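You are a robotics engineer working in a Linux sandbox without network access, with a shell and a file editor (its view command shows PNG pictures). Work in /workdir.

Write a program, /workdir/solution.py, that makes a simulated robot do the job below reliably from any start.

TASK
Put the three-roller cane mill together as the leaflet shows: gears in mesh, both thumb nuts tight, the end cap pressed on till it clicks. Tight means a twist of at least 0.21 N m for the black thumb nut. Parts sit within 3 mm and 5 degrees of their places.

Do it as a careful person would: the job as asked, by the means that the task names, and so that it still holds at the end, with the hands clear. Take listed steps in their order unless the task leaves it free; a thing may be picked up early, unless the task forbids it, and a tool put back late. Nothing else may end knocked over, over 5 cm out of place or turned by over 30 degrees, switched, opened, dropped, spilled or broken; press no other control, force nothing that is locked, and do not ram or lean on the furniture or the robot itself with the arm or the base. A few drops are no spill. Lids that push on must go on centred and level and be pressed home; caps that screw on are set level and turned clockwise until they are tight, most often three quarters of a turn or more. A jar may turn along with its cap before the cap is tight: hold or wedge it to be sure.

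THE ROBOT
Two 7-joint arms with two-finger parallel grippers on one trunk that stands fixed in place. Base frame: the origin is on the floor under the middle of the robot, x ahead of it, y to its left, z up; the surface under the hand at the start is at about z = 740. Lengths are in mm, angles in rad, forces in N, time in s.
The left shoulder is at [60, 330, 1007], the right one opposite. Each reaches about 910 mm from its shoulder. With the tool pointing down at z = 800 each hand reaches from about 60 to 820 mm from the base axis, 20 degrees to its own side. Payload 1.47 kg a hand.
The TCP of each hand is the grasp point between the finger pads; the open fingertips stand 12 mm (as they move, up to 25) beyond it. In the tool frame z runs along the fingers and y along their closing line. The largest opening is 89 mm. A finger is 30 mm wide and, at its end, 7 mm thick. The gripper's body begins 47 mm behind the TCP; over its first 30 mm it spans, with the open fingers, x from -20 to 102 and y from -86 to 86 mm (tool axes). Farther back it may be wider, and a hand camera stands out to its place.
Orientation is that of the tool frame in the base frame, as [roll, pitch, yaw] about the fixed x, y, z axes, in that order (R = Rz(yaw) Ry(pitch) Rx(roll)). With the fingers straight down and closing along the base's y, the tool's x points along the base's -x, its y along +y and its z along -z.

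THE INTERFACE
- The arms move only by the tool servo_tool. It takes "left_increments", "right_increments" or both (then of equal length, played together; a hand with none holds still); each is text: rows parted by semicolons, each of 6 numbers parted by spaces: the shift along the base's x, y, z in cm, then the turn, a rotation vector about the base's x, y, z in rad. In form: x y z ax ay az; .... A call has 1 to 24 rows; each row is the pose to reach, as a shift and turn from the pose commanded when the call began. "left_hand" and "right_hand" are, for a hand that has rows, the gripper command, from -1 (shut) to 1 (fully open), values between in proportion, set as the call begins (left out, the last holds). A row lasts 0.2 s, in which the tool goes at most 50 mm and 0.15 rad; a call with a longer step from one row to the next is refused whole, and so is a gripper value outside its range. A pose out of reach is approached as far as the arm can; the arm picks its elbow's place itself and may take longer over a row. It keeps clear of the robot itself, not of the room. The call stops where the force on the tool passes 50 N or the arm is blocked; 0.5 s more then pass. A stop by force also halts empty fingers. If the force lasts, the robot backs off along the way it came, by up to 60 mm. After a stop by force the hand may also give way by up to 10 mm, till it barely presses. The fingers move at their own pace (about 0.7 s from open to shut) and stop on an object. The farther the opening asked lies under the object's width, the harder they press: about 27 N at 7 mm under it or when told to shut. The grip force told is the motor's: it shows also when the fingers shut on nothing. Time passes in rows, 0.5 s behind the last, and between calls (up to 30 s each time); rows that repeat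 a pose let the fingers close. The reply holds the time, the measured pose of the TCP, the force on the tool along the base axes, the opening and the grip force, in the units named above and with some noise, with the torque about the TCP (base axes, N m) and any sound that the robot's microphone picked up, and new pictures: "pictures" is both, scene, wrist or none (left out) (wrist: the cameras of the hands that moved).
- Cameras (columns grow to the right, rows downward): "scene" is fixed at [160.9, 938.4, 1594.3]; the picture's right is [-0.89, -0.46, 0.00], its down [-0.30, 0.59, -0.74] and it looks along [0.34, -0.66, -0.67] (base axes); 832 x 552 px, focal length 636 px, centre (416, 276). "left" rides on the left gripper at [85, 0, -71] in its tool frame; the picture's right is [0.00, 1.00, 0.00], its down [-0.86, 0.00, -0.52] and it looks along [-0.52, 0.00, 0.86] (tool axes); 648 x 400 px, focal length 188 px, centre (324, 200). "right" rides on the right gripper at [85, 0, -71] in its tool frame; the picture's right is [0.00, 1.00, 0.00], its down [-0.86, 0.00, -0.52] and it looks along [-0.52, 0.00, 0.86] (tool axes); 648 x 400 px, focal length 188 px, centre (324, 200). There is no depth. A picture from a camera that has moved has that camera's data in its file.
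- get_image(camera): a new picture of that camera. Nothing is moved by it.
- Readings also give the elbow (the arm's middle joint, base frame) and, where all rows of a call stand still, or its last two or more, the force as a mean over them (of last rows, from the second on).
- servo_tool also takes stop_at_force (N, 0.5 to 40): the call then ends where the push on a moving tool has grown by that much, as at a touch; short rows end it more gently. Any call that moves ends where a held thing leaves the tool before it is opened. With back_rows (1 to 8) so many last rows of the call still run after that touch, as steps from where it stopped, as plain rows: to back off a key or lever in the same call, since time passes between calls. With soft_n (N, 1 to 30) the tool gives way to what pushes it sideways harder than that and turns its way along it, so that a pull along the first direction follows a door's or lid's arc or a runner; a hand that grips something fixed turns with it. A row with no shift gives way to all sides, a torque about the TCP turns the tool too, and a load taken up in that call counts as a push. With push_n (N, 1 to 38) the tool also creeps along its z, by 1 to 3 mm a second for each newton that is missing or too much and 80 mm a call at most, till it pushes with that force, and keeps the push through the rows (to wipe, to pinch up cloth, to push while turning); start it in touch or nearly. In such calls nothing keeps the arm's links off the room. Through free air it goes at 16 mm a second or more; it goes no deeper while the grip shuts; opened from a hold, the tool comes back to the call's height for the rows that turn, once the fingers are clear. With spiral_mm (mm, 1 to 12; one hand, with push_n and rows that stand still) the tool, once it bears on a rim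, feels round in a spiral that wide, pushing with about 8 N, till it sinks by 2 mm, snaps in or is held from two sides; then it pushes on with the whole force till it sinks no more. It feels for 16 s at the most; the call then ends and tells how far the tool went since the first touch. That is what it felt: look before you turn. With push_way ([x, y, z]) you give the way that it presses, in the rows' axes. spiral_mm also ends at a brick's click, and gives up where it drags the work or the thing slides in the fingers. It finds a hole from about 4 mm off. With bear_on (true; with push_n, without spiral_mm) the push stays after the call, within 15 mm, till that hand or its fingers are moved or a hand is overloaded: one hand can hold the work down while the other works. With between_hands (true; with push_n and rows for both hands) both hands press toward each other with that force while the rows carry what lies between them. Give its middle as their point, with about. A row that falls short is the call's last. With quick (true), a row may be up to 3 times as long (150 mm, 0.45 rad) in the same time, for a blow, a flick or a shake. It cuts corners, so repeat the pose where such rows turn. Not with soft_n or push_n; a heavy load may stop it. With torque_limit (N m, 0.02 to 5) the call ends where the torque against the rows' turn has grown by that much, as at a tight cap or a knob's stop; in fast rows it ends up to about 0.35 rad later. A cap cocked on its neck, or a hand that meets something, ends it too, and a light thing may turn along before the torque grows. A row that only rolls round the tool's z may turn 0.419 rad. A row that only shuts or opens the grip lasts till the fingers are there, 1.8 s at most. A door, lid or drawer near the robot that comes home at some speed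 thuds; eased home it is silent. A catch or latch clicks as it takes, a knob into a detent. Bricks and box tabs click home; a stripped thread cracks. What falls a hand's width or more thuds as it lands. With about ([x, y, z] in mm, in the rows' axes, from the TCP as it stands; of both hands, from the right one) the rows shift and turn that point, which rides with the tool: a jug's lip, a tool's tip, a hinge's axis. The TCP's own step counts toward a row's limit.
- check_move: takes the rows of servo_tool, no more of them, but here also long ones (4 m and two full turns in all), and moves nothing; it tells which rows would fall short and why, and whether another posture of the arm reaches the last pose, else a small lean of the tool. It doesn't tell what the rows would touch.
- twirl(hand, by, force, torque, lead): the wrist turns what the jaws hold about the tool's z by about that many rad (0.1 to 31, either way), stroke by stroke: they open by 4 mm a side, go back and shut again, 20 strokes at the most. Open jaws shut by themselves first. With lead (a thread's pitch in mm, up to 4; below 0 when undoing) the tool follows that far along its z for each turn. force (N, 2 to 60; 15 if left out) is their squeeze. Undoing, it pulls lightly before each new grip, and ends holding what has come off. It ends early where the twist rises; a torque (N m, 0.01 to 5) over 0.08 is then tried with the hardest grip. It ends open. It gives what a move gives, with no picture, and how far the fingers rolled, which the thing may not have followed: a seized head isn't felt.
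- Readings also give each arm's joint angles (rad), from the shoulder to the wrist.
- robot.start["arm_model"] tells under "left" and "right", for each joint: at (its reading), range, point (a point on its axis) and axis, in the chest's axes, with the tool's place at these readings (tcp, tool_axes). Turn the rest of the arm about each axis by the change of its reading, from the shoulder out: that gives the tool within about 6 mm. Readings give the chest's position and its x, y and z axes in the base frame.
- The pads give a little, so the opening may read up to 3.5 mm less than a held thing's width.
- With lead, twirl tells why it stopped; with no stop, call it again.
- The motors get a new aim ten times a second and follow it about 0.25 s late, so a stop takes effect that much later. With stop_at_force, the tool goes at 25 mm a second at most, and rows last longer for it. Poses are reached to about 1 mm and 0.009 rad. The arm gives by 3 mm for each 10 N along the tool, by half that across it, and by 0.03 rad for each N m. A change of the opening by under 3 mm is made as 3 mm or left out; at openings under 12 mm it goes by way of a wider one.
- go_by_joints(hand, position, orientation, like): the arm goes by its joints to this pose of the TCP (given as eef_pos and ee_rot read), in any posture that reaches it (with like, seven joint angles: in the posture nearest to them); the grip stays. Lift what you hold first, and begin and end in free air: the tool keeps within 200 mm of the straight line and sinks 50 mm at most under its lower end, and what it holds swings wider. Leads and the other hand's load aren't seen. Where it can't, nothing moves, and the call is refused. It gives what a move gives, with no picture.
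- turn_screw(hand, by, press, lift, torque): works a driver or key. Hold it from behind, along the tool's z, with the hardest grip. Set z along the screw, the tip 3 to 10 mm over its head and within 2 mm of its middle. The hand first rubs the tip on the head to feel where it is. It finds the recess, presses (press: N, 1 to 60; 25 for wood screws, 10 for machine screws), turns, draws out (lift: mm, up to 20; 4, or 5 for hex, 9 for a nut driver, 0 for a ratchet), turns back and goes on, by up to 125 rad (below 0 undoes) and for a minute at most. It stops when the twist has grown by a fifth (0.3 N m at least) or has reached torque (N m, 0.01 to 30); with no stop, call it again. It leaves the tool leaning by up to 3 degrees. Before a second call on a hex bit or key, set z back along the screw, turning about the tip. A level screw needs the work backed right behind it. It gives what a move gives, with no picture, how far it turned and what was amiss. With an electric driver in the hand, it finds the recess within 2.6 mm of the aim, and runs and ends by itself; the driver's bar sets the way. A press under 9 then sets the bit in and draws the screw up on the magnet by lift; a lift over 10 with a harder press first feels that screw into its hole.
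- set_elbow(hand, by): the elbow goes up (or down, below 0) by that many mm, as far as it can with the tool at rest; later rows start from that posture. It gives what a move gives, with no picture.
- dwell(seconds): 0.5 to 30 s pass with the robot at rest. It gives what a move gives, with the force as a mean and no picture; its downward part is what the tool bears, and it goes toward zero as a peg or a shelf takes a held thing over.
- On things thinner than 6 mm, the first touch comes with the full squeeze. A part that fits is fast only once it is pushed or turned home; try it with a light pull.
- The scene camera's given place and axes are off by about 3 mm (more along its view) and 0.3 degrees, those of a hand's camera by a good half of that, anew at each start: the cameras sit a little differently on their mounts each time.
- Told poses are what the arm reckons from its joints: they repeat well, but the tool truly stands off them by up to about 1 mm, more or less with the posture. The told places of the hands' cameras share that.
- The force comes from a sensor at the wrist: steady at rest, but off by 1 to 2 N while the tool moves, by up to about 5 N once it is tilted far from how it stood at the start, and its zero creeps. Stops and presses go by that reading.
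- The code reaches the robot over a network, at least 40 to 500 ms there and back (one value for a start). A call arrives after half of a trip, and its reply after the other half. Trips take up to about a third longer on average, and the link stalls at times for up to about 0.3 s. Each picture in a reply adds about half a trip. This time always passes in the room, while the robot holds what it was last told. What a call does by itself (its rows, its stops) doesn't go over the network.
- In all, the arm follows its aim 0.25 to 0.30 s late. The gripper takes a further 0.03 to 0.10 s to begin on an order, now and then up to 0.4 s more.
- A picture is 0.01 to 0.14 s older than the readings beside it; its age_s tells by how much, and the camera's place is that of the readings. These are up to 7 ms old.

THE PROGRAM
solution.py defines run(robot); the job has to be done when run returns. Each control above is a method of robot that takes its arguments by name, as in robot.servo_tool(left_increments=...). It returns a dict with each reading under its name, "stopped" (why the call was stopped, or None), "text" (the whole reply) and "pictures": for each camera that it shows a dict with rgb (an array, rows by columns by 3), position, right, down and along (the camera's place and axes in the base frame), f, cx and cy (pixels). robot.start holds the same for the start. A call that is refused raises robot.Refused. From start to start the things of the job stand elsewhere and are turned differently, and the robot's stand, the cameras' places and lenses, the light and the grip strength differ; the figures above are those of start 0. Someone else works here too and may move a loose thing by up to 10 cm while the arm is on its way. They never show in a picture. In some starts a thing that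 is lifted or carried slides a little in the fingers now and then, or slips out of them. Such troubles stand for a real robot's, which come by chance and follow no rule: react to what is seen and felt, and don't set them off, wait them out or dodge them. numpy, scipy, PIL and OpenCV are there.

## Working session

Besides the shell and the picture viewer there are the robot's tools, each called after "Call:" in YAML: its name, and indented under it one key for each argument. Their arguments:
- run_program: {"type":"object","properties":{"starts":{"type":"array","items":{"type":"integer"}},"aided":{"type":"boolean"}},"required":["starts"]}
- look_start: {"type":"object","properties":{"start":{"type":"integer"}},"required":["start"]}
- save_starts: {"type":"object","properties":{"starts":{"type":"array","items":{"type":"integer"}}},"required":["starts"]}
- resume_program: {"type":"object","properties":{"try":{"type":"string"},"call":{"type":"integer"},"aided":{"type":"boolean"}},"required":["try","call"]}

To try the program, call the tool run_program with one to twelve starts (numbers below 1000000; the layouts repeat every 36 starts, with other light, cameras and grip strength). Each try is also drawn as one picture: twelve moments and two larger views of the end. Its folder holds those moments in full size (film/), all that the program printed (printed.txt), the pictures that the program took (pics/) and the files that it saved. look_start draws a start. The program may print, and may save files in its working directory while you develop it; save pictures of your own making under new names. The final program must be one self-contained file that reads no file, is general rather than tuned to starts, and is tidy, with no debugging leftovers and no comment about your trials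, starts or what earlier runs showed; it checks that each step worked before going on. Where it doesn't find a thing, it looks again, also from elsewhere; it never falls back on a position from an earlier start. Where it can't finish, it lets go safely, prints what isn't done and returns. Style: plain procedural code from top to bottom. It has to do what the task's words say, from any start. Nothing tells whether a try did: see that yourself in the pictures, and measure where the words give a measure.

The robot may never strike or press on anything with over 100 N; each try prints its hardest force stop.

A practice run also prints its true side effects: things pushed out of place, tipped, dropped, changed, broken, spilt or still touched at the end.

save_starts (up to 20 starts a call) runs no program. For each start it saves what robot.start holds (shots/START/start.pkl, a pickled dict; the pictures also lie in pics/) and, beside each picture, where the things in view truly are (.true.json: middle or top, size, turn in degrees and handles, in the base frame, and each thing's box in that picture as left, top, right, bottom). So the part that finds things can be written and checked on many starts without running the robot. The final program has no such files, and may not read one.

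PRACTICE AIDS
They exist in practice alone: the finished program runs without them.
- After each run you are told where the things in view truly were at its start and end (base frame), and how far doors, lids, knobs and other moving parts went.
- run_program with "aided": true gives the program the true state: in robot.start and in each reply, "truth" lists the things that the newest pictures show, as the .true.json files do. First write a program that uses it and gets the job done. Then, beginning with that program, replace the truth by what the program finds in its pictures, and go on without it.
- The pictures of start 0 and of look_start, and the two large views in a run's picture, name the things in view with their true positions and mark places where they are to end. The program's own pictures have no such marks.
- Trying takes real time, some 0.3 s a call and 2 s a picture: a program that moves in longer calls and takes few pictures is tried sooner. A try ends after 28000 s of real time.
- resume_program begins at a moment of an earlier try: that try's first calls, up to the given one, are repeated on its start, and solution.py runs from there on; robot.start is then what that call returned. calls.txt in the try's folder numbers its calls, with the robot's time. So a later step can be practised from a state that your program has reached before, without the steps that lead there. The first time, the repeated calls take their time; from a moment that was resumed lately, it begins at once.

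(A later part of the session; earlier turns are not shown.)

View /workdir/v/m.png

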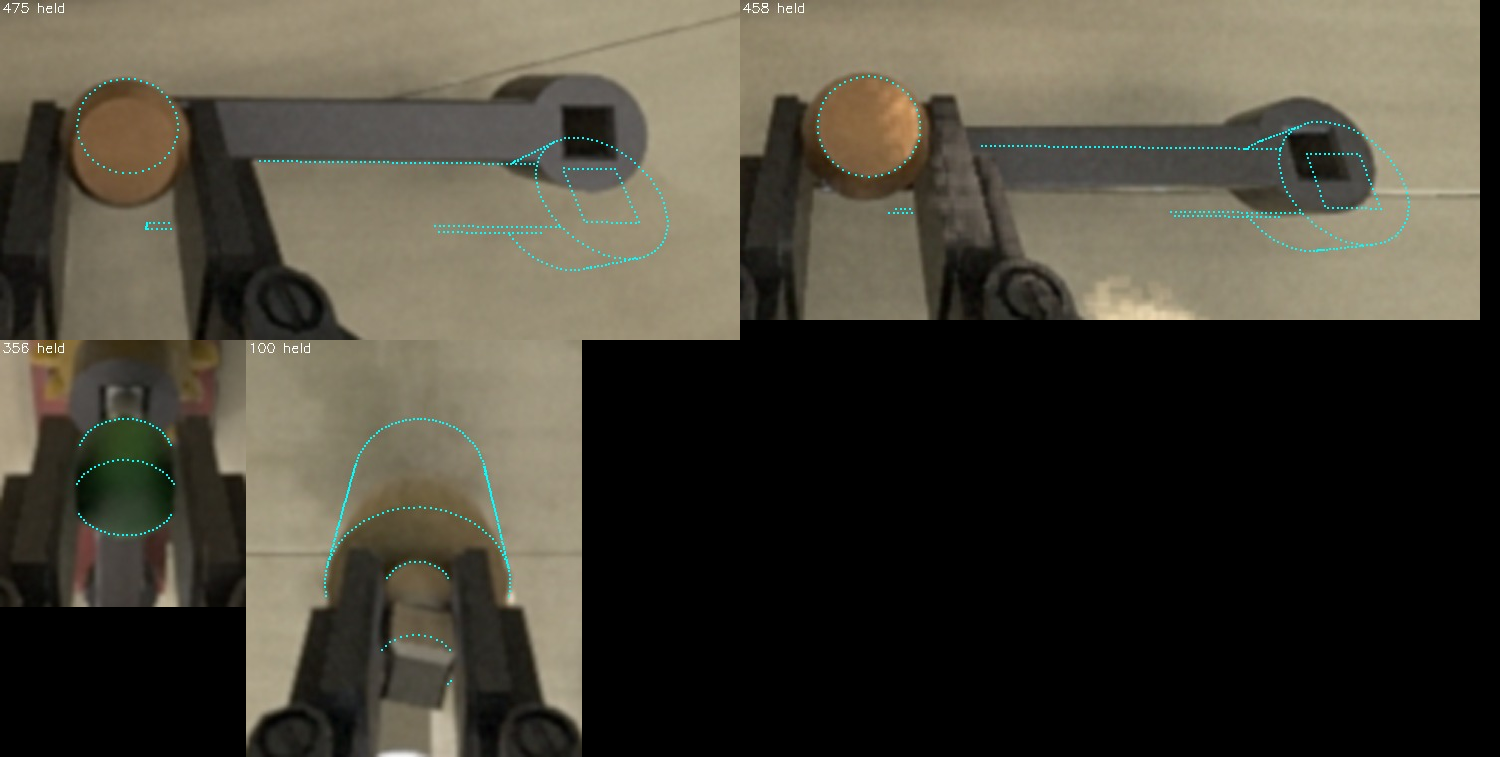

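```bash
cd /workdir && wc -l src/* && cat src/00_head* src/05_dev* src/10_geom* src/15_shapes*
```

```text
   20 src/00_head.py
   38 src/05_dev.py
  162 src/10_geom.py
  101 src/15_shapes.py
  136 src/20_vision.py
   67 src/30_hand.py
  260 src/40_find.py
  244 src/50_move.py
  278 src/60_plan.py
  174 src/70_look.py
  432 src/80_job.py
 1912 total
"""Puts the three-roller cane mill together as its leaflet shows.

The parts are found by fitting their shapes to the wrist cameras' pictures. Each is then picked up,
measured in the fingers, set into its seat by feel and looked at again. Lengths are in mm.
"""
import cv2
import numpy as np
from numpy.linalg import inv, norm
from scipy.spatial.transform import Rotation

HANDS = ('left', 'right')
TABLE = 740.0
FULL_OPENING = 88.8
TIGHT = 0.3   # N m, to which the thumb nuts are turned
PATIENCE = 16  # how many tries in a row may leave no further part fitted
UP = np.array([0.0, 0.0, 1.0])

NOW = {}      # the robot and its latest reading
ARMS = {}     # per hand: its model, its camera's mount and what it holds
THINGS = []   # what is known to be on the table: kind, pose, and for a fitted part its seat on the bed


import time as _time
NOW['calls'] = 0
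_LOG = []
def _fmt(a):
    if isinstance(a, np.ndarray):
        if a.shape == (4, 4):
            return '<%.1f %.1f %.1f|%.1f %.1f %.1f>' % (*a[:3, 3], *np.degrees(Rotation.from_matrix(a[:3, :3] @ rot((1e-5, 2e-5, 0))).as_euler('xyz')))
        return str(np.round(a, 2).tolist())
    if isinstance(a, (float, np.floating)): return '%.2f' % a
    return str(a).replace('np.float64', '').replace('np.float32', '')
def note(*a):
    line = '%6.1f #%d ' % (NOW.get('reading', {}).get('clock', 0), NOW.get('calls', 0)) + ' '.join(_fmt(x) for x in a)
    if 'robot' in NOW:
        with open('log.txt', 'a') as f: f.write(line + '\n')
    _LOG.append(line)

import pickle as _pickle, re as _re
def extra_text():
    t = NOW['reading']['text']
    return ' | '.join(l for l in t.split('\n') if l and not _re.match(r'(clock|left|right|chest|stopped)', l))[:400]
def dev_view(view, hand):
    with open('views.pkl', 'ab') as f:
        _pickle.dump(dict(name=view['name'], hand=hand, opening=gap(hand), held=ARMS[hand]['held'], things=THINGS, truth=NOW.get('truth'),
                          mount=ARMS[hand]['mount'], tool=view.get('tool')), f)
def dev_draw(tag, view, items, zoom=3, pad=25):
    P = np.vstack([project(view, outline(s, p, view)[0]) for s, p in items] + [np.zeros((0, 2))])
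    if not len(P): return
    lo = np.maximum(P.min(0) - pad, 0).astype(int); hi = np.minimum(P.max(0) + pad, view['size']).astype(int)
    im = (255 * (np.clip(view['image'][lo[1]:hi[1], lo[0]:hi[0]], 0, 255) / 255) ** .75).astype(np.uint8)
    z = min(zoom, 740 / im.shape[1], 500 / im.shape[0]); im = cv2.resize(im, None, fx=z, fy=z, interpolation=cv2.INTER_CUBIC)
    for p in P:
        q = np.maximum(np.round((p - lo + .5) * z - .5).astype(int), 0); im[q[1]:q[1] + 1 + (z > 2.5), q[0]:q[0] + 1 + (z > 2.5)] = (0, 255, 255)
    cv2.putText(im, view['name'][:3] + ' ' + tag, (2, 12), 0, .45, (255, 255, 255))
    cv2.imwrite('fit_%s_%s.jpg' % (view['name'], tag.replace(' ', '_')), im[..., ::-1], [1, 92])
def dev_state():
    with open('state_%03d.pkl' % NOW['calls'], 'wb') as f: _pickle.dump((THINGS, ARMS, NOW['calls'], NOW['reading'] | {'pictures': {}}, {k: v for k, v in NOW.items() if k not in ('robot', 'reading', 'calls', 'upto')}), f)


# ---------------------------------------------------------------- frames

def rot(vector):
    return cv2.Rodrigues(np.array(vector, float))[0]


def rot_vector(matrix):
    return Rotation.from_matrix(matrix).as_rotvec()


def frame(place=(0, 0, 0), turn=(0, 0, 0)):
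    """A 4x4 pose from a place and a rotation vector or matrix."""
    pose = np.eye(4)
    pose[:3, :3] = turn if np.ndim(turn) == 2 else rot(turn)
    pose[:3, 3] = place
    return pose


def upright(x, y, z, yaw=0.0):
    return frame((x, y, z), (0, 0, yaw))


def apply(pose, points):
    return np.asarray(points, float) @ pose[:3, :3].T + pose[:3, 3]


def shifted(pose, by):
    return frame(pose[:3, 3] + by, pose[:3, :3])


def turned(pose, vector, about):
    """The pose turned by a rotation vector about a point."""
    return frame(about) @ frame(turn=vector) @ frame(-np.asarray(about, float)) @ pose


def yaw_of(pose):
    return np.arctan2(pose[1, 0], pose[0, 0])


def lean_of(pose):
    return np.arccos(np.clip(pose[2, 2], -1, 1))


def quarter_turns(pose):
    """How many quarter turns a part is from standing on its foot."""
    return round(lean_of(pose) / (np.pi / 2))


def wrap(angle, period=2 * np.pi):
    return (angle + period / 2) % period - period / 2


def heading(angle):
    return np.array([np.cos(angle), np.sin(angle), 0.0])


# ---------------------------------------------------------------- solids

def cylinder(radius, z0, z1, stuff=None, x=0.0, edged=True):
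    return dict(round=True, stuff=stuff, edged=edged, mid=np.array([x, 0, (z0 + z1) / 2]),
                half=np.array([radius, radius, (z1 - z0) / 2]))


def box(x0, x1, y0, y1, z0, z1, stuff=None, edged=True):
    low, high = np.array([x0, y0, z0], float), np.array([x1, y1, z1], float)
    return dict(round=False, stuff=stuff, edged=edged, mid=(low + high) / 2, half=np.abs(high - low) / 2)


def ring(radius, z, x=0.0, y=0.0):
    a = np.linspace(0, 2 * np.pi, 37)
    return np.c_[x + radius * np.cos(a), y + radius * np.sin(a), np.full(37, z)]


def oblong(half_x, half_y, z, x=0.0, y=0.0):
    corners = np.array([[1, 1], [-1, 1], [-1, -1], [1, -1], [1, 1]]) * [half_x, half_y]
    return np.c_[corners + [x, y], np.full(5, z)]


def solid_lines(solid, eye):
    """The lines along which a solid shows edges to an eye."""
    (x, y, z), (a, b, c) = solid['mid'], solid['half']
    if solid['round']:
        lines = [ring(a, z - c, x, y), ring(a, z + c, x, y)]
        spread = np.arccos(min(1.0, a / max(np.hypot(eye[0] - x, eye[1] - y), 1e-6)))
        toward = np.arctan2(eye[1] - y, eye[0] - x)
        feet = [[x, y, z - c] + a * heading(toward + s * spread) for s in (-1, 1) if spread]
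    else:
        lines = [oblong(a, b, z - c, x, y), oblong(a, b, z + c, x, y)]
        feet = lines[0][:4]
    return lines + [np.array([foot, foot + [0, 0, 2 * c]]) for foot in feet]


def along_lines(lines, spacing):
    """Evenly spread points on polylines, and the lines' directions there."""
    points, ways = [], []
    for line in lines:
        steps = np.diff(line, axis=0)
        lengths = norm(steps, axis=1)
        ends = np.cumsum(lengths)
        count = max(1, int(round(ends[-1] / spacing)))
        at = (np.arange(count) + 0.5) * ends[-1] / count
        k = np.searchsorted(ends, at)
        ways.append(steps[k] / lengths[k, None])
        points.append(line[k + 1] - ways[-1] * (ends[k] - at)[:, None])
    return np.vstack(points), np.vstack(ways)


def entry(solid, eye, rays, grow=0.0):
    """The t at which each line eye + t * ray enters the solid; inf where it misses."""
    start, half = eye - solid['mid'], solid['half'] + grow
    with np.errstate(all='ignore'):
        a, b = (-half - start) / rays, (half - start) / rays
        near, far = np.maximum.reduce(list(np.minimum(a, b).T)), np.minimum.reduce(list(np.maximum(a, b).T))
        if solid['round']:
            aa, bb = (rays[:, :2] ** 2).sum(1), rays[:, :2] @ start[:2]
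            root = np.sqrt(bb * bb - aa * (start[:2] @ start[:2] - half[0] ** 2))
            near, far = np.maximum(near, (-bb - root) / aa), np.minimum(far, (root - bb) / aa)
        return np.where((near < far) & (far > 0), near, np.inf)


def hidden(points, eye, bodies, grow):
    """Which points are hidden from the eye by bodies, each given as (shape, pose)."""
    result, rays = np.zeros(len(points), bool), points - eye
    squares = (rays * rays).sum(1)
    for shape, pose in bodies:
        middle = apply(pose, shape['middle']) - eye
        part = np.clip(rays @ middle / squares, 0, 1)
        near = np.flatnonzero(part * (part * squares - 2 * rays @ middle) + middle @ middle < (shape['radius'] + 3) ** 2)
        if len(near):
            start, turned_rays = (eye - pose[:3, 3]) @ pose[:3, :3], rays[near] @ pose[:3, :3]
            for solid in shape['solids']:
                result[near] |= entry(solid, start, turned_rays, grow) < 1
    return result


def distance(solids, pose, points):
    """Signed distance from each point to the nearest of the solids."""
    local = apply(inv(pose), points)
    best = np.full(local.shape[:-1], np.inf)
    for solid in solids:
        d = np.abs(local - solid['mid'])
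        if solid['round']:
            d = np.stack([np.hypot(d[..., 0], d[..., 1]), d[..., 2]], -1) - solid['half'][1:]
        else:
            d = d - solid['half']
        best = np.minimum(best, norm(np.maximum(d, 0), axis=-1) + np.minimum(d.max(-1), 0))
    return best


def cloud(solids, spacing):
    """Points all over the solids' surfaces."""
    points = []
    for solid in solids:
        half = solid['half']
        grid = np.stack(np.meshgrid(*[np.linspace(-h, h, int(2 * h / spacing) + 2) for h in half]), -1).reshape(-1, 3)
        grid = grid[(np.abs(grid) > half - 1e-6).any(1)]
        if solid['round']:
            grid[:, :2] *= (np.abs(grid[:, :2]).max(1) / (norm(grid[:, :2], axis=1) + 1e-9))[:, None]
        points.append(grid + solid['mid'])
    return np.vstack(points)


# ---------------------------------------------------------------- the parts

LYING, UPSIDE_DOWN = (0, np.pi / 2, 0), (0, np.pi, 0)


def resting(points, turn):
    """The pose in which points, so turned, rest on the ground."""
    return frame(-UP * (points @ rot(turn).T)[:, 2].min(), turn)


def make_shape(solids, lines=(), bulk=(), turns=(), **facts):
    """A part on its foot: solids and edge lines as they are seen, and further bulk to keep clear of.

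    It is looked for by the colour of its first solid, standing or in the rests that the turns give.
    period is the turn about z after which the part is the same again (0 if it is round).
    """
    points = cloud(list(solids) + list(bulk), 3.0)
    low, high = points.min(0), points.max(0)
    marks = [(s['stuff'], cloud([dict(s, half=s['half'] * 0.8)], s['half'].max() / 3)) for s in solids if s['stuff']]
    return dict(dict(period=0.0, shiny=False, ends=[np.eye(4)]), solids=solids, lines=list(lines), cloud=points, marks=marks,
                top=high[2], middle=(low + high) / 2, radius=norm(high - low) / 2, squat=bool(turns) and high[2] < 30,
                rests=[np.eye(4)] + [resting(points, turn) for turn in turns], **facts)


def roller_shape(stuff, square_top, *pin):
    return make_shape([cylinder(22.4, 14.5, 76, stuff), cylinder(8, 0, 14.5), cylinder(8, 76, 102),
                       cylinder(6.3, 102, square_top, 'steel', edged=False), *pin], turns=[LYING])


def square_shape(top, *pin):
    """The square end of a roller's shaft."""
    return make_shape([box(-5.6, 5.6, -5.6, 5.6, 102, top - 1.3), *pin], [oblong(4.6, 4.6, top)], period=np.pi / 2)


def gear_shape():
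    flank = np.array([[18.9, 5.1, 12], [19.6, 1.7, 12], [24, 1.3, 12], [26.2, 0.4, 12]])
    tooth = np.vstack([flank * [1, -1, 1], flank[::-1]])
    teeth = np.vstack([tooth[1:] @ rot(UP * k * np.pi / 6).T for k in range(12)])
    return make_shape([cylinder(19.5, 0, 12, 'yellow', edged=False), cylinder(26, 0, 11.5, edged=False)],
                      [teeth, oblong(6.9, 6.9, 12)], [cylinder(27.3, 0, 12)], period=np.pi / 2)


def leaflet_shape():
    """The leaflet leans on its prop, and is known by the red view from above in its corner."""
    sheet = make_shape([box(21, 70, -194, -57, -1, 0, 'red'), box(0, 300, -210.5, 210.5, -1, 0, 'steel')], period=2 * np.pi)
    return dict(sheet, rests=[frame((0, 0, 3), (0, -np.pi / 3, 0))])


SHAFTS, STUDS = (0, -48, 48), (-118, 118)
SHAPES = {
    'bed': make_shape([box(-140, 140, -50, 50, 0, 12, 'red')]
                      + [cylinder(15, 12, 26, 'yellow', x, edged=False) for x in SHAFTS]
                      + [cylinder(4, 18, 116, x=x) for x in STUDS],
                      [ring(15, 26, x) for x in SHAFTS], [box(-86, 86, -43, 43, 12, 24)], period=np.pi),
    'plate': make_shape([box(-135, 135, -20, 20, 0, 14, 'red')],
                        [ring(12.2, 14, x) for x in SHAFTS] + [ring(4.6, 14, x) for x in STUDS], period=np.pi),
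    'leaflet': leaflet_shape(),
    'rack': make_shape([box(-110, 110, -30, 30, 0, 18, 'wood')], [ring(8.3, 18, x) for x in (-80, 0, 80)], period=np.pi),
    'dark roller': roller_shape('dark', 131, cylinder(3.7, 131, 140, edged=False)),
    'pale roller': roller_shape('wood', 119),
    'block': make_shape([box(-22, 22, -20, 20, 0, 10, 'wood')], period=np.pi),
    'crank': make_shape([box(12, 112, -7.8, 7.8, 10.5, 17.5, 'black'), cylinder(14.9, 0, 17.9, 'black'),
                         cylinder(9, 18, 61.7, 'wood', 118, edged=False), cylinder(12, 32, 52, x=118, edged=False)],
                        [oblong(6.6, 6.6, 17.9), ring(9.05, 61.7, 118)], [box(112, 128, -8, 8, 10, 18)],
                        turns=[(0, 0.087, 0), (1.57, 0.02, -0.02), (-1.57, 0.02, 0.02)], period=2 * np.pi),
    'gear': gear_shape(),
    'bush': make_shape([cylinder(15.1, 13, 22, 'yellow'), cylinder(15.9, 13, 21), cylinder(11, 0, 13)],
                       [ring(8.15, 22), ring(8.15, 0)], turns=[(0, 1.22, 0), LYING, UPSIDE_DOWN]),
    'nut': make_shape([cylinder(15.7, 4, 15, 'black'), cylinder(11, 0, 4, edged=False)],
                      [ring(4.15, 15), ring(4.15, 0), ring(10.9, 0)], turns=[LYING, UPSIDE_DOWN]),
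    'cap': make_shape([cylinder(10.85, 0, 13.6, 'green')], [ring(4.3, 0)], [cylinder(7, 13, 16)], [LYING, UPSIDE_DOWN]),
    'pillar': make_shape([cylinder(11.3, z, z + 2, 'steel', edged=False) for z in (72, 0)] + [cylinder(11.9, 0.7, 73.3, 'steel')],
                         [ring(11.3, 74), ring(5.8, 74), ring(5.8, 0.5)], turns=[LYING], shiny=True,
                         ends=[np.eye(4), frame(UP * 74, UPSIDE_DOWN)]),
}
SQUARES = {'dark roller': square_shape(131, cylinder(3.8, 131, 140)), 'pale roller': square_shape(119)}
LEAST_LIKENESS = {'bed': 0.45, 'plate': 0.55, 'leaflet': 0.35, 'rack': 0.45, 'dark roller': 0.35, 'pale roller': 0.35,
                  'block': 0.3, 'crank': 0.38, 'gear': 0.26, 'bush': 0.43, 'nut': 0.43, 'cap': 0.43, 'pillar': 0.36}
COUNTS = {'pale roller': 2, 'gear': 3, 'bush': 3, 'nut': 2, 'pillar': 2}

# Mean and spread of each stuff's lightness, redness and yellowness, as logs against the table top's.
COLOURS = {
    'table': ((-0.05, 0.0, 0.0), (0.3, 0.035, 0.04)),
    'red': ((-0.8, 0.62, -0.03), (0.5, 0.2, 0.12)),
    'yellow': ((-0.5, 0.17, 0.8), (0.55, 0.08, 0.27)),
    'wood': ((-0.15, 0.17, 0.22), (0.3, 0.07, 0.08)),
    'dark': ((-0.95, 0.13, 0.1), (0.3, 0.06, 0.1)),
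    'black': ((-1.15, -0.06, -0.14), (0.35, 0.06, 0.08)),
    'steel': ((-0.15, -0.04, -0.13), (0.35, 0.04, 0.06)),
    'green': ((-0.6, -0.6, 0.25), (0.5, 0.25, 0.2)),
}
SUNLIGHT = 1.4  # how much lighter a stuff may be beside the glare of a sunbeam

# The leaflet's steps: each part's kind, and where along the bed it goes.
STEPS = [[('dark roller', 0), ('pale roller', -48), ('pale roller', 48)], [('pillar', x) for x in STUDS], [('plate', 0)],
         [('bush', x) for x in SHAFTS], [('nut', x) for x in STUDS], [('gear', x) for x in SHAFTS[::-1]],
         [('crank', 0)], [('cap', 0)]]
SEAT_HEIGHTS = {'dark roller': 16, 'pale roller': 16, 'pillar': 20, 'plate': 94, 'bush': 95, 'nut': 108,
                'gear': 117, 'crank': 129, 'cap': 148}
```

```bash
cd /workdir && cat src/20_vision* src/30_hand*
```

```text
# ---------------------------------------------------------------- fitting shapes to pictures

def make_view(picture, pose):
    """A picture with the pose of its camera."""
    image = cv2.GaussianBlur(np.asarray(picture['rgb'], np.float32), (0, 0), 0.6)
    return dict(image=image, size=np.array(image.shape[1::-1]), f=picture['f'], hand=[],
                centre=np.array([picture['cx'], picture['cy']]) - 0.5, pose=pose, back=inv(pose), eye=pose[:3, 3])


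def project(view, points):
    local = apply(view['back'], points)
    return local[..., :2] / np.maximum(local[..., 2:], 1.0) * view['f'] + view['centre']


def in_picture(view, pixels, margin=4):
    return ((pixels > margin) & (pixels < view['size'] - 1 - margin)).all(-1)


def sample(image, pixels):
    """Values of an image at an array of pixel places."""
    flat = pixels.reshape(-1, 2).astype(np.float32)
    padded = np.zeros((len(flat) // 512 + 1, 512, 2), np.float32)
    padded.reshape(-1, 2)[:len(flat)] = flat
    values = cv2.remap(image, padded, None, cv2.INTER_LINEAR, borderMode=cv2.BORDER_REPLICATE)
    return values.reshape(-1, *image.shape[2:])[:len(flat)].reshape(pixels.shape[:-1] + image.shape[2:])


def edge_field(view):
    """Per pixel, how clear an edge is (0 to 1), as a vector at twice the edge normal's angle."""
    if 'edges' not in view:
        image = np.log(view['image'] + 25)
        gx, gy = (cv2.Sobel(image, cv2.CV_32F, *d, scale=1 / 8) for d in ((1, 0), (0, 1)))
        field = np.dstack([(gx * gx - gy * gy).sum(2), (2 * gx * gy).sum(2)])
        power = norm(field, axis=2, keepdims=True) + 1e-9
        view['edges'] = (field / power * np.sqrt(power) / (np.sqrt(power) + 0.06)).astype(np.float32)
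    return view['edges']


def outline(shape, pose, view, others=(), spacing=1.5):
    """The points of a shape's edges that the view should show, and the edges' directions."""
    eye = apply(inv(pose), view['eye'])
    lines = shape['lines'] + [line for solid in shape['solids'] if solid['edged']
                              for line in solid_lines(solid, eye)]
    points, ways = along_lines(lines, spacing * max(60.0, norm(eye - shape['middle'])) / view['f'])
    points, ways = apply(pose, points), ways @ pose[:3, :3].T
    keep = in_picture(view, project(view, points)) & (apply(view['back'], points)[:, 2] > 15)
    points, ways = points[keep], ways[keep]
    keep = ~hidden(points, view['eye'], [(shape, pose)], -0.25)
    points, ways = points[keep], ways[keep]
    keep = ~hidden(points, view['eye'], list(others) + view['hand'], 0.8)
    return points[keep], ways[keep]


def normals(view, points, ways):
    step = project(view, points + 0.1 * ways) - project(view, points)
    return step[..., ::-1] * [1, -1] / (norm(step, axis=-1, keepdims=True) + 1e-9)


def edge_scores(shape, pose, views, poses, others=(), spacing=2.5):
    """How well the shape's edges, taken as seen at pose, lie on the pictures' edges at each of poses."""
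    moves = np.array(poses) @ inv(pose)
    total, count = np.zeros(len(moves)), 0
    for view in views:
        points, ways = outline(shape, pose, view, others, spacing)
        count += len(points)
        for k in range(0, len(moves) if len(points) else 0, 400):
            turns = moves[k:k + 400, :3, :3].transpose(0, 2, 1)
            moved = points @ turns + moves[k:k + 400, None, :3, 3]
            n = normals(view, moved, ways @ turns)
            field = sample(edge_field(view), project(view, moved))
            agree = field[..., 0] * (n[..., 0] ** 2 - n[..., 1] ** 2) + field[..., 1] * 2 * n[..., 0] * n[..., 1]
            total[k:k + 400] += (agree * np.abs(agree) / (norm(field, axis=-1) + 1e-6)).sum(1)
    return total / max(count, 12)


def steps(reach, step):
    return np.arange(-int(reach / step + 1e-6), int(reach / step + 1e-6) + 1) * step


def search(shape, pose, views, shifts, turns=((0, 0, 0),), others=(), about=None, spacing=2.5):
    """The best of all shifts and turns of a pose, by edge score."""
    about = apply(pose, shape['middle']) if about is None else about
    poses = np.repeat([turned(pose, turn, about) for turn in turns], len(shifts), axis=0)
    poses[:, :3, 3] += np.tile(shifts, (len(turns), 1))
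    scores = edge_scores(shape, pose, views, poses, others, spacing)
    return poses[scores.argmax()], scores.max()


def shift_grid(xs, ys, zs=(0.0,), axes=np.eye(3)):
    return np.stack(np.meshgrid(xs, ys, zs), -1).reshape(-1, 3) @ axes.T


def edge_offsets(view, pixels, normal, reach):
    """How far along each normal the picture's edge lies, and a weight for that."""
    offsets = np.arange(-reach - 1, reach + 1.01, 0.5)
    profile = sample(view['image'], pixels[:, None] + offsets[:, None] * normal[:, None])
    slope = norm(profile[:, 2:] - profile[:, :-2], axis=2)
    peaks = (slope[:, 1:-1] >= slope[:, 2:]) & (slope[:, 1:-1] >= slope[:, :-2])
    best = np.argmax(peaks * slope[:, 1:-1] * np.exp(-0.5 * (offsets[2:-2] / reach) ** 2), 1) + 1
    before, top, after = (slope[np.arange(len(best)), best + k] for k in (-1, 0, 1))
    found = offsets[best + 1] + 0.25 * (before - after) / np.minimum(before - 2 * top + after, -1e-6)
    contrast = top / (profile.mean((1, 2)) + 25)
    weight = np.clip((contrast - 0.04) / 0.12, 0, 1) * np.clip(1 - (found / (reach + 0.3)) ** 2, 0, 1) ** 2
    return np.clip(found, -reach, reach), weight * peaks.any(1)


def refine(shape, pose, views, spread, others=(), axes=np.eye(3), prior=None, reaches=(2.5, 2, 1.5, 1.5, 1, 1)):
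    """Moves a pose till the shape's edges lie on the pictures' edges.

    spread tells how far it may be from the prior pose: shifts along and turns about the axes.
    Returns the pose and the share of the edges that were found.
    """
    prior = pose if prior is None else prior
    stiffness = 1 / (np.array(spread, float) + 1e-5) ** 2
    share = 0.0
    for reach in reaches:
        middle = apply(pose, shape['middle'])
        gap = np.r_[(apply(prior, shape['middle']) - middle) @ axes, rot_vector(prior[:3, :3] @ pose[:3, :3].T) @ axes]
        matrix, vector, weights = np.diag(stiffness), stiffness * gap, [np.zeros(1)]
        for view in views:
            points, ways = outline(shape, pose, view, others)
            if len(points) < 4:
                continue
            pixels, normal = project(view, points), normals(view, points, ways)
            found, weight = edge_offsets(view, pixels, normal, reach)
            motions = [0.01 * a for a in axes.T] + [0.01 * np.cross(a, points - middle) / 100 for a in axes.T]
            rows = np.stack([((project(view, points + m) - pixels) * normal).sum(1) for m in motions], 1)
            rows *= [100, 100, 100, 1e4, 1e4, 1e4]
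            matrix, vector = matrix + rows.T @ (rows * weight[:, None]), vector + rows.T @ (weight * found)
            weights.append(weight)
        step = np.linalg.solve(matrix, vector)
        pose = shifted(turned(pose, axes @ step[3:], middle), axes @ step[:3])
        share = np.concatenate(weights).mean()
    return pose, share


# ---------------------------------------------------------------- the hands

def finger_reach(opening):
    """How far the fingertips stand beyond the TCP; they swing on 55 mm links."""
    return 55 * np.sqrt(1 - ((opening / 2 - 8.93) / 55) ** 2) - 31.85


def hand_screen(opening):
    """The solids of a hand that hide things from its own camera, in the tool frame."""
    tip, solids = finger_reach(opening), [box(-24, 24, -50, 50, -150, -47)]
    for s in (1, -1):
        y = s * opening / 2
        solids += [box(-14.5, 15, y, y + s * 7.6, tip - 38, tip),
                   box(-12, 12, y, y + s * 12, tip - 45, tip - 14),
                   box(-18, 18, y + s * 4, y + s * 33, tip - 90, tip - 34)]
    return dict(solids=solids, middle=np.array([0, 0, -50]), radius=120)


def finger_edges(opening):
    tip, lines = finger_reach(opening), []
    for s in (1, -1):
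        y = s * (opening / 2 + 0.08)
        lines += [[[11, y, tip], [-11, y, tip]], [[-14.34, y, tip - 4], [-14.34, y, tip - 30]],
                  [[15, y + s, tip], [15, y + s * 5.5, tip]],
                  [[15, y + s * 7.55, tip - 4], [15, y + s * 7.55, tip - 13]]]
    return dict(solids=[], lines=[np.array(line) for line in lines], middle=np.zeros(3), radius=0)


def calibrate(hand, picture, reading):
    """Finds from the open fingers in its picture where a hand's camera sits, and notes whether they were plain to see."""
    axes = Rotation.from_matrix(np.c_[picture['right'], picture['down'], picture['along']]).as_matrix()
    told, shape = make_view(picture, frame(picture['position'], axes)), finger_edges(reading[hand + '_opening'])
    pose, _ = search(shape, tool_pose(reading, hand), [told], shift_grid(steps(6, 0.75), steps(6, 0.75), steps(15, 1.5), axes))
    pose, share = refine(shape, pose, [told], [3, 3, 6, 0, 0, 0], axes=axes)
    ARMS[hand]['mount'] = inv(pose) @ told['pose']
    note('calibrate', hand, share, ARMS[hand]['mount'])  #DEV
    ARMS[hand]['calibrated'] = share > 0.55


def hand_view(hand, picture, reading):
    """A picture of a hand's camera, with what the hand and its load hide in it."""
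    at, held = tool_pose(reading, hand), ARMS[hand]['held']
    load = [(SHAPES[held['kind']], at @ held['grip'])] if held else []
    return dict(make_view(picture, at @ ARMS[hand]['mount']), tool=at, hand=[(hand_screen(reading[hand + '_opening']), at)] + load)


def tool_pose(reading, hand):
    return frame(reading[hand + '_eef_pos'], Rotation.from_euler('xyz', reading[hand + '_ee_rot']).as_matrix())


def hand_cloud(opening):
    """Points all over a hand, in the tool frame."""
    tip, fingers, links = finger_reach(opening) + 1, [], []
    for s in (1, -1):
        y = s * opening / 2
        fingers += [box(-15, 15, y, y + s * 8, tip - 7, tip), box(-15, 15, y, y + s * 15, tip - 15, tip - 6.5)]
        links += [box(-15, 15, y, y + s * 15, tip - 45, tip - 15), box(-18, 18, y, y + s * 44, tip - 70, tip - 35)]
    body = [box(-24, 24, -66, 66, -77, -44), box(20, 85, -8, 8, -125, -75), box(65, 110, -18, 18, -115, -54)]
    wrist = [box(-40, 40, -66, 66, -150, -77), cylinder(52, -210, -150), cylinder(68, -320, -210)]
    return np.vstack([cloud(fingers, 4.5), cloud(links + body, 9), cloud(wrist, 16)])


def hand_turn(yaw, tilt=0.0):
    """The fingers point down, or by tilt toward yaw; the camera is on the side of yaw."""
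    return rot(UP * yaw) @ rot((0, -tilt, 0)) @ np.diag([1.0, -1, -1])
```

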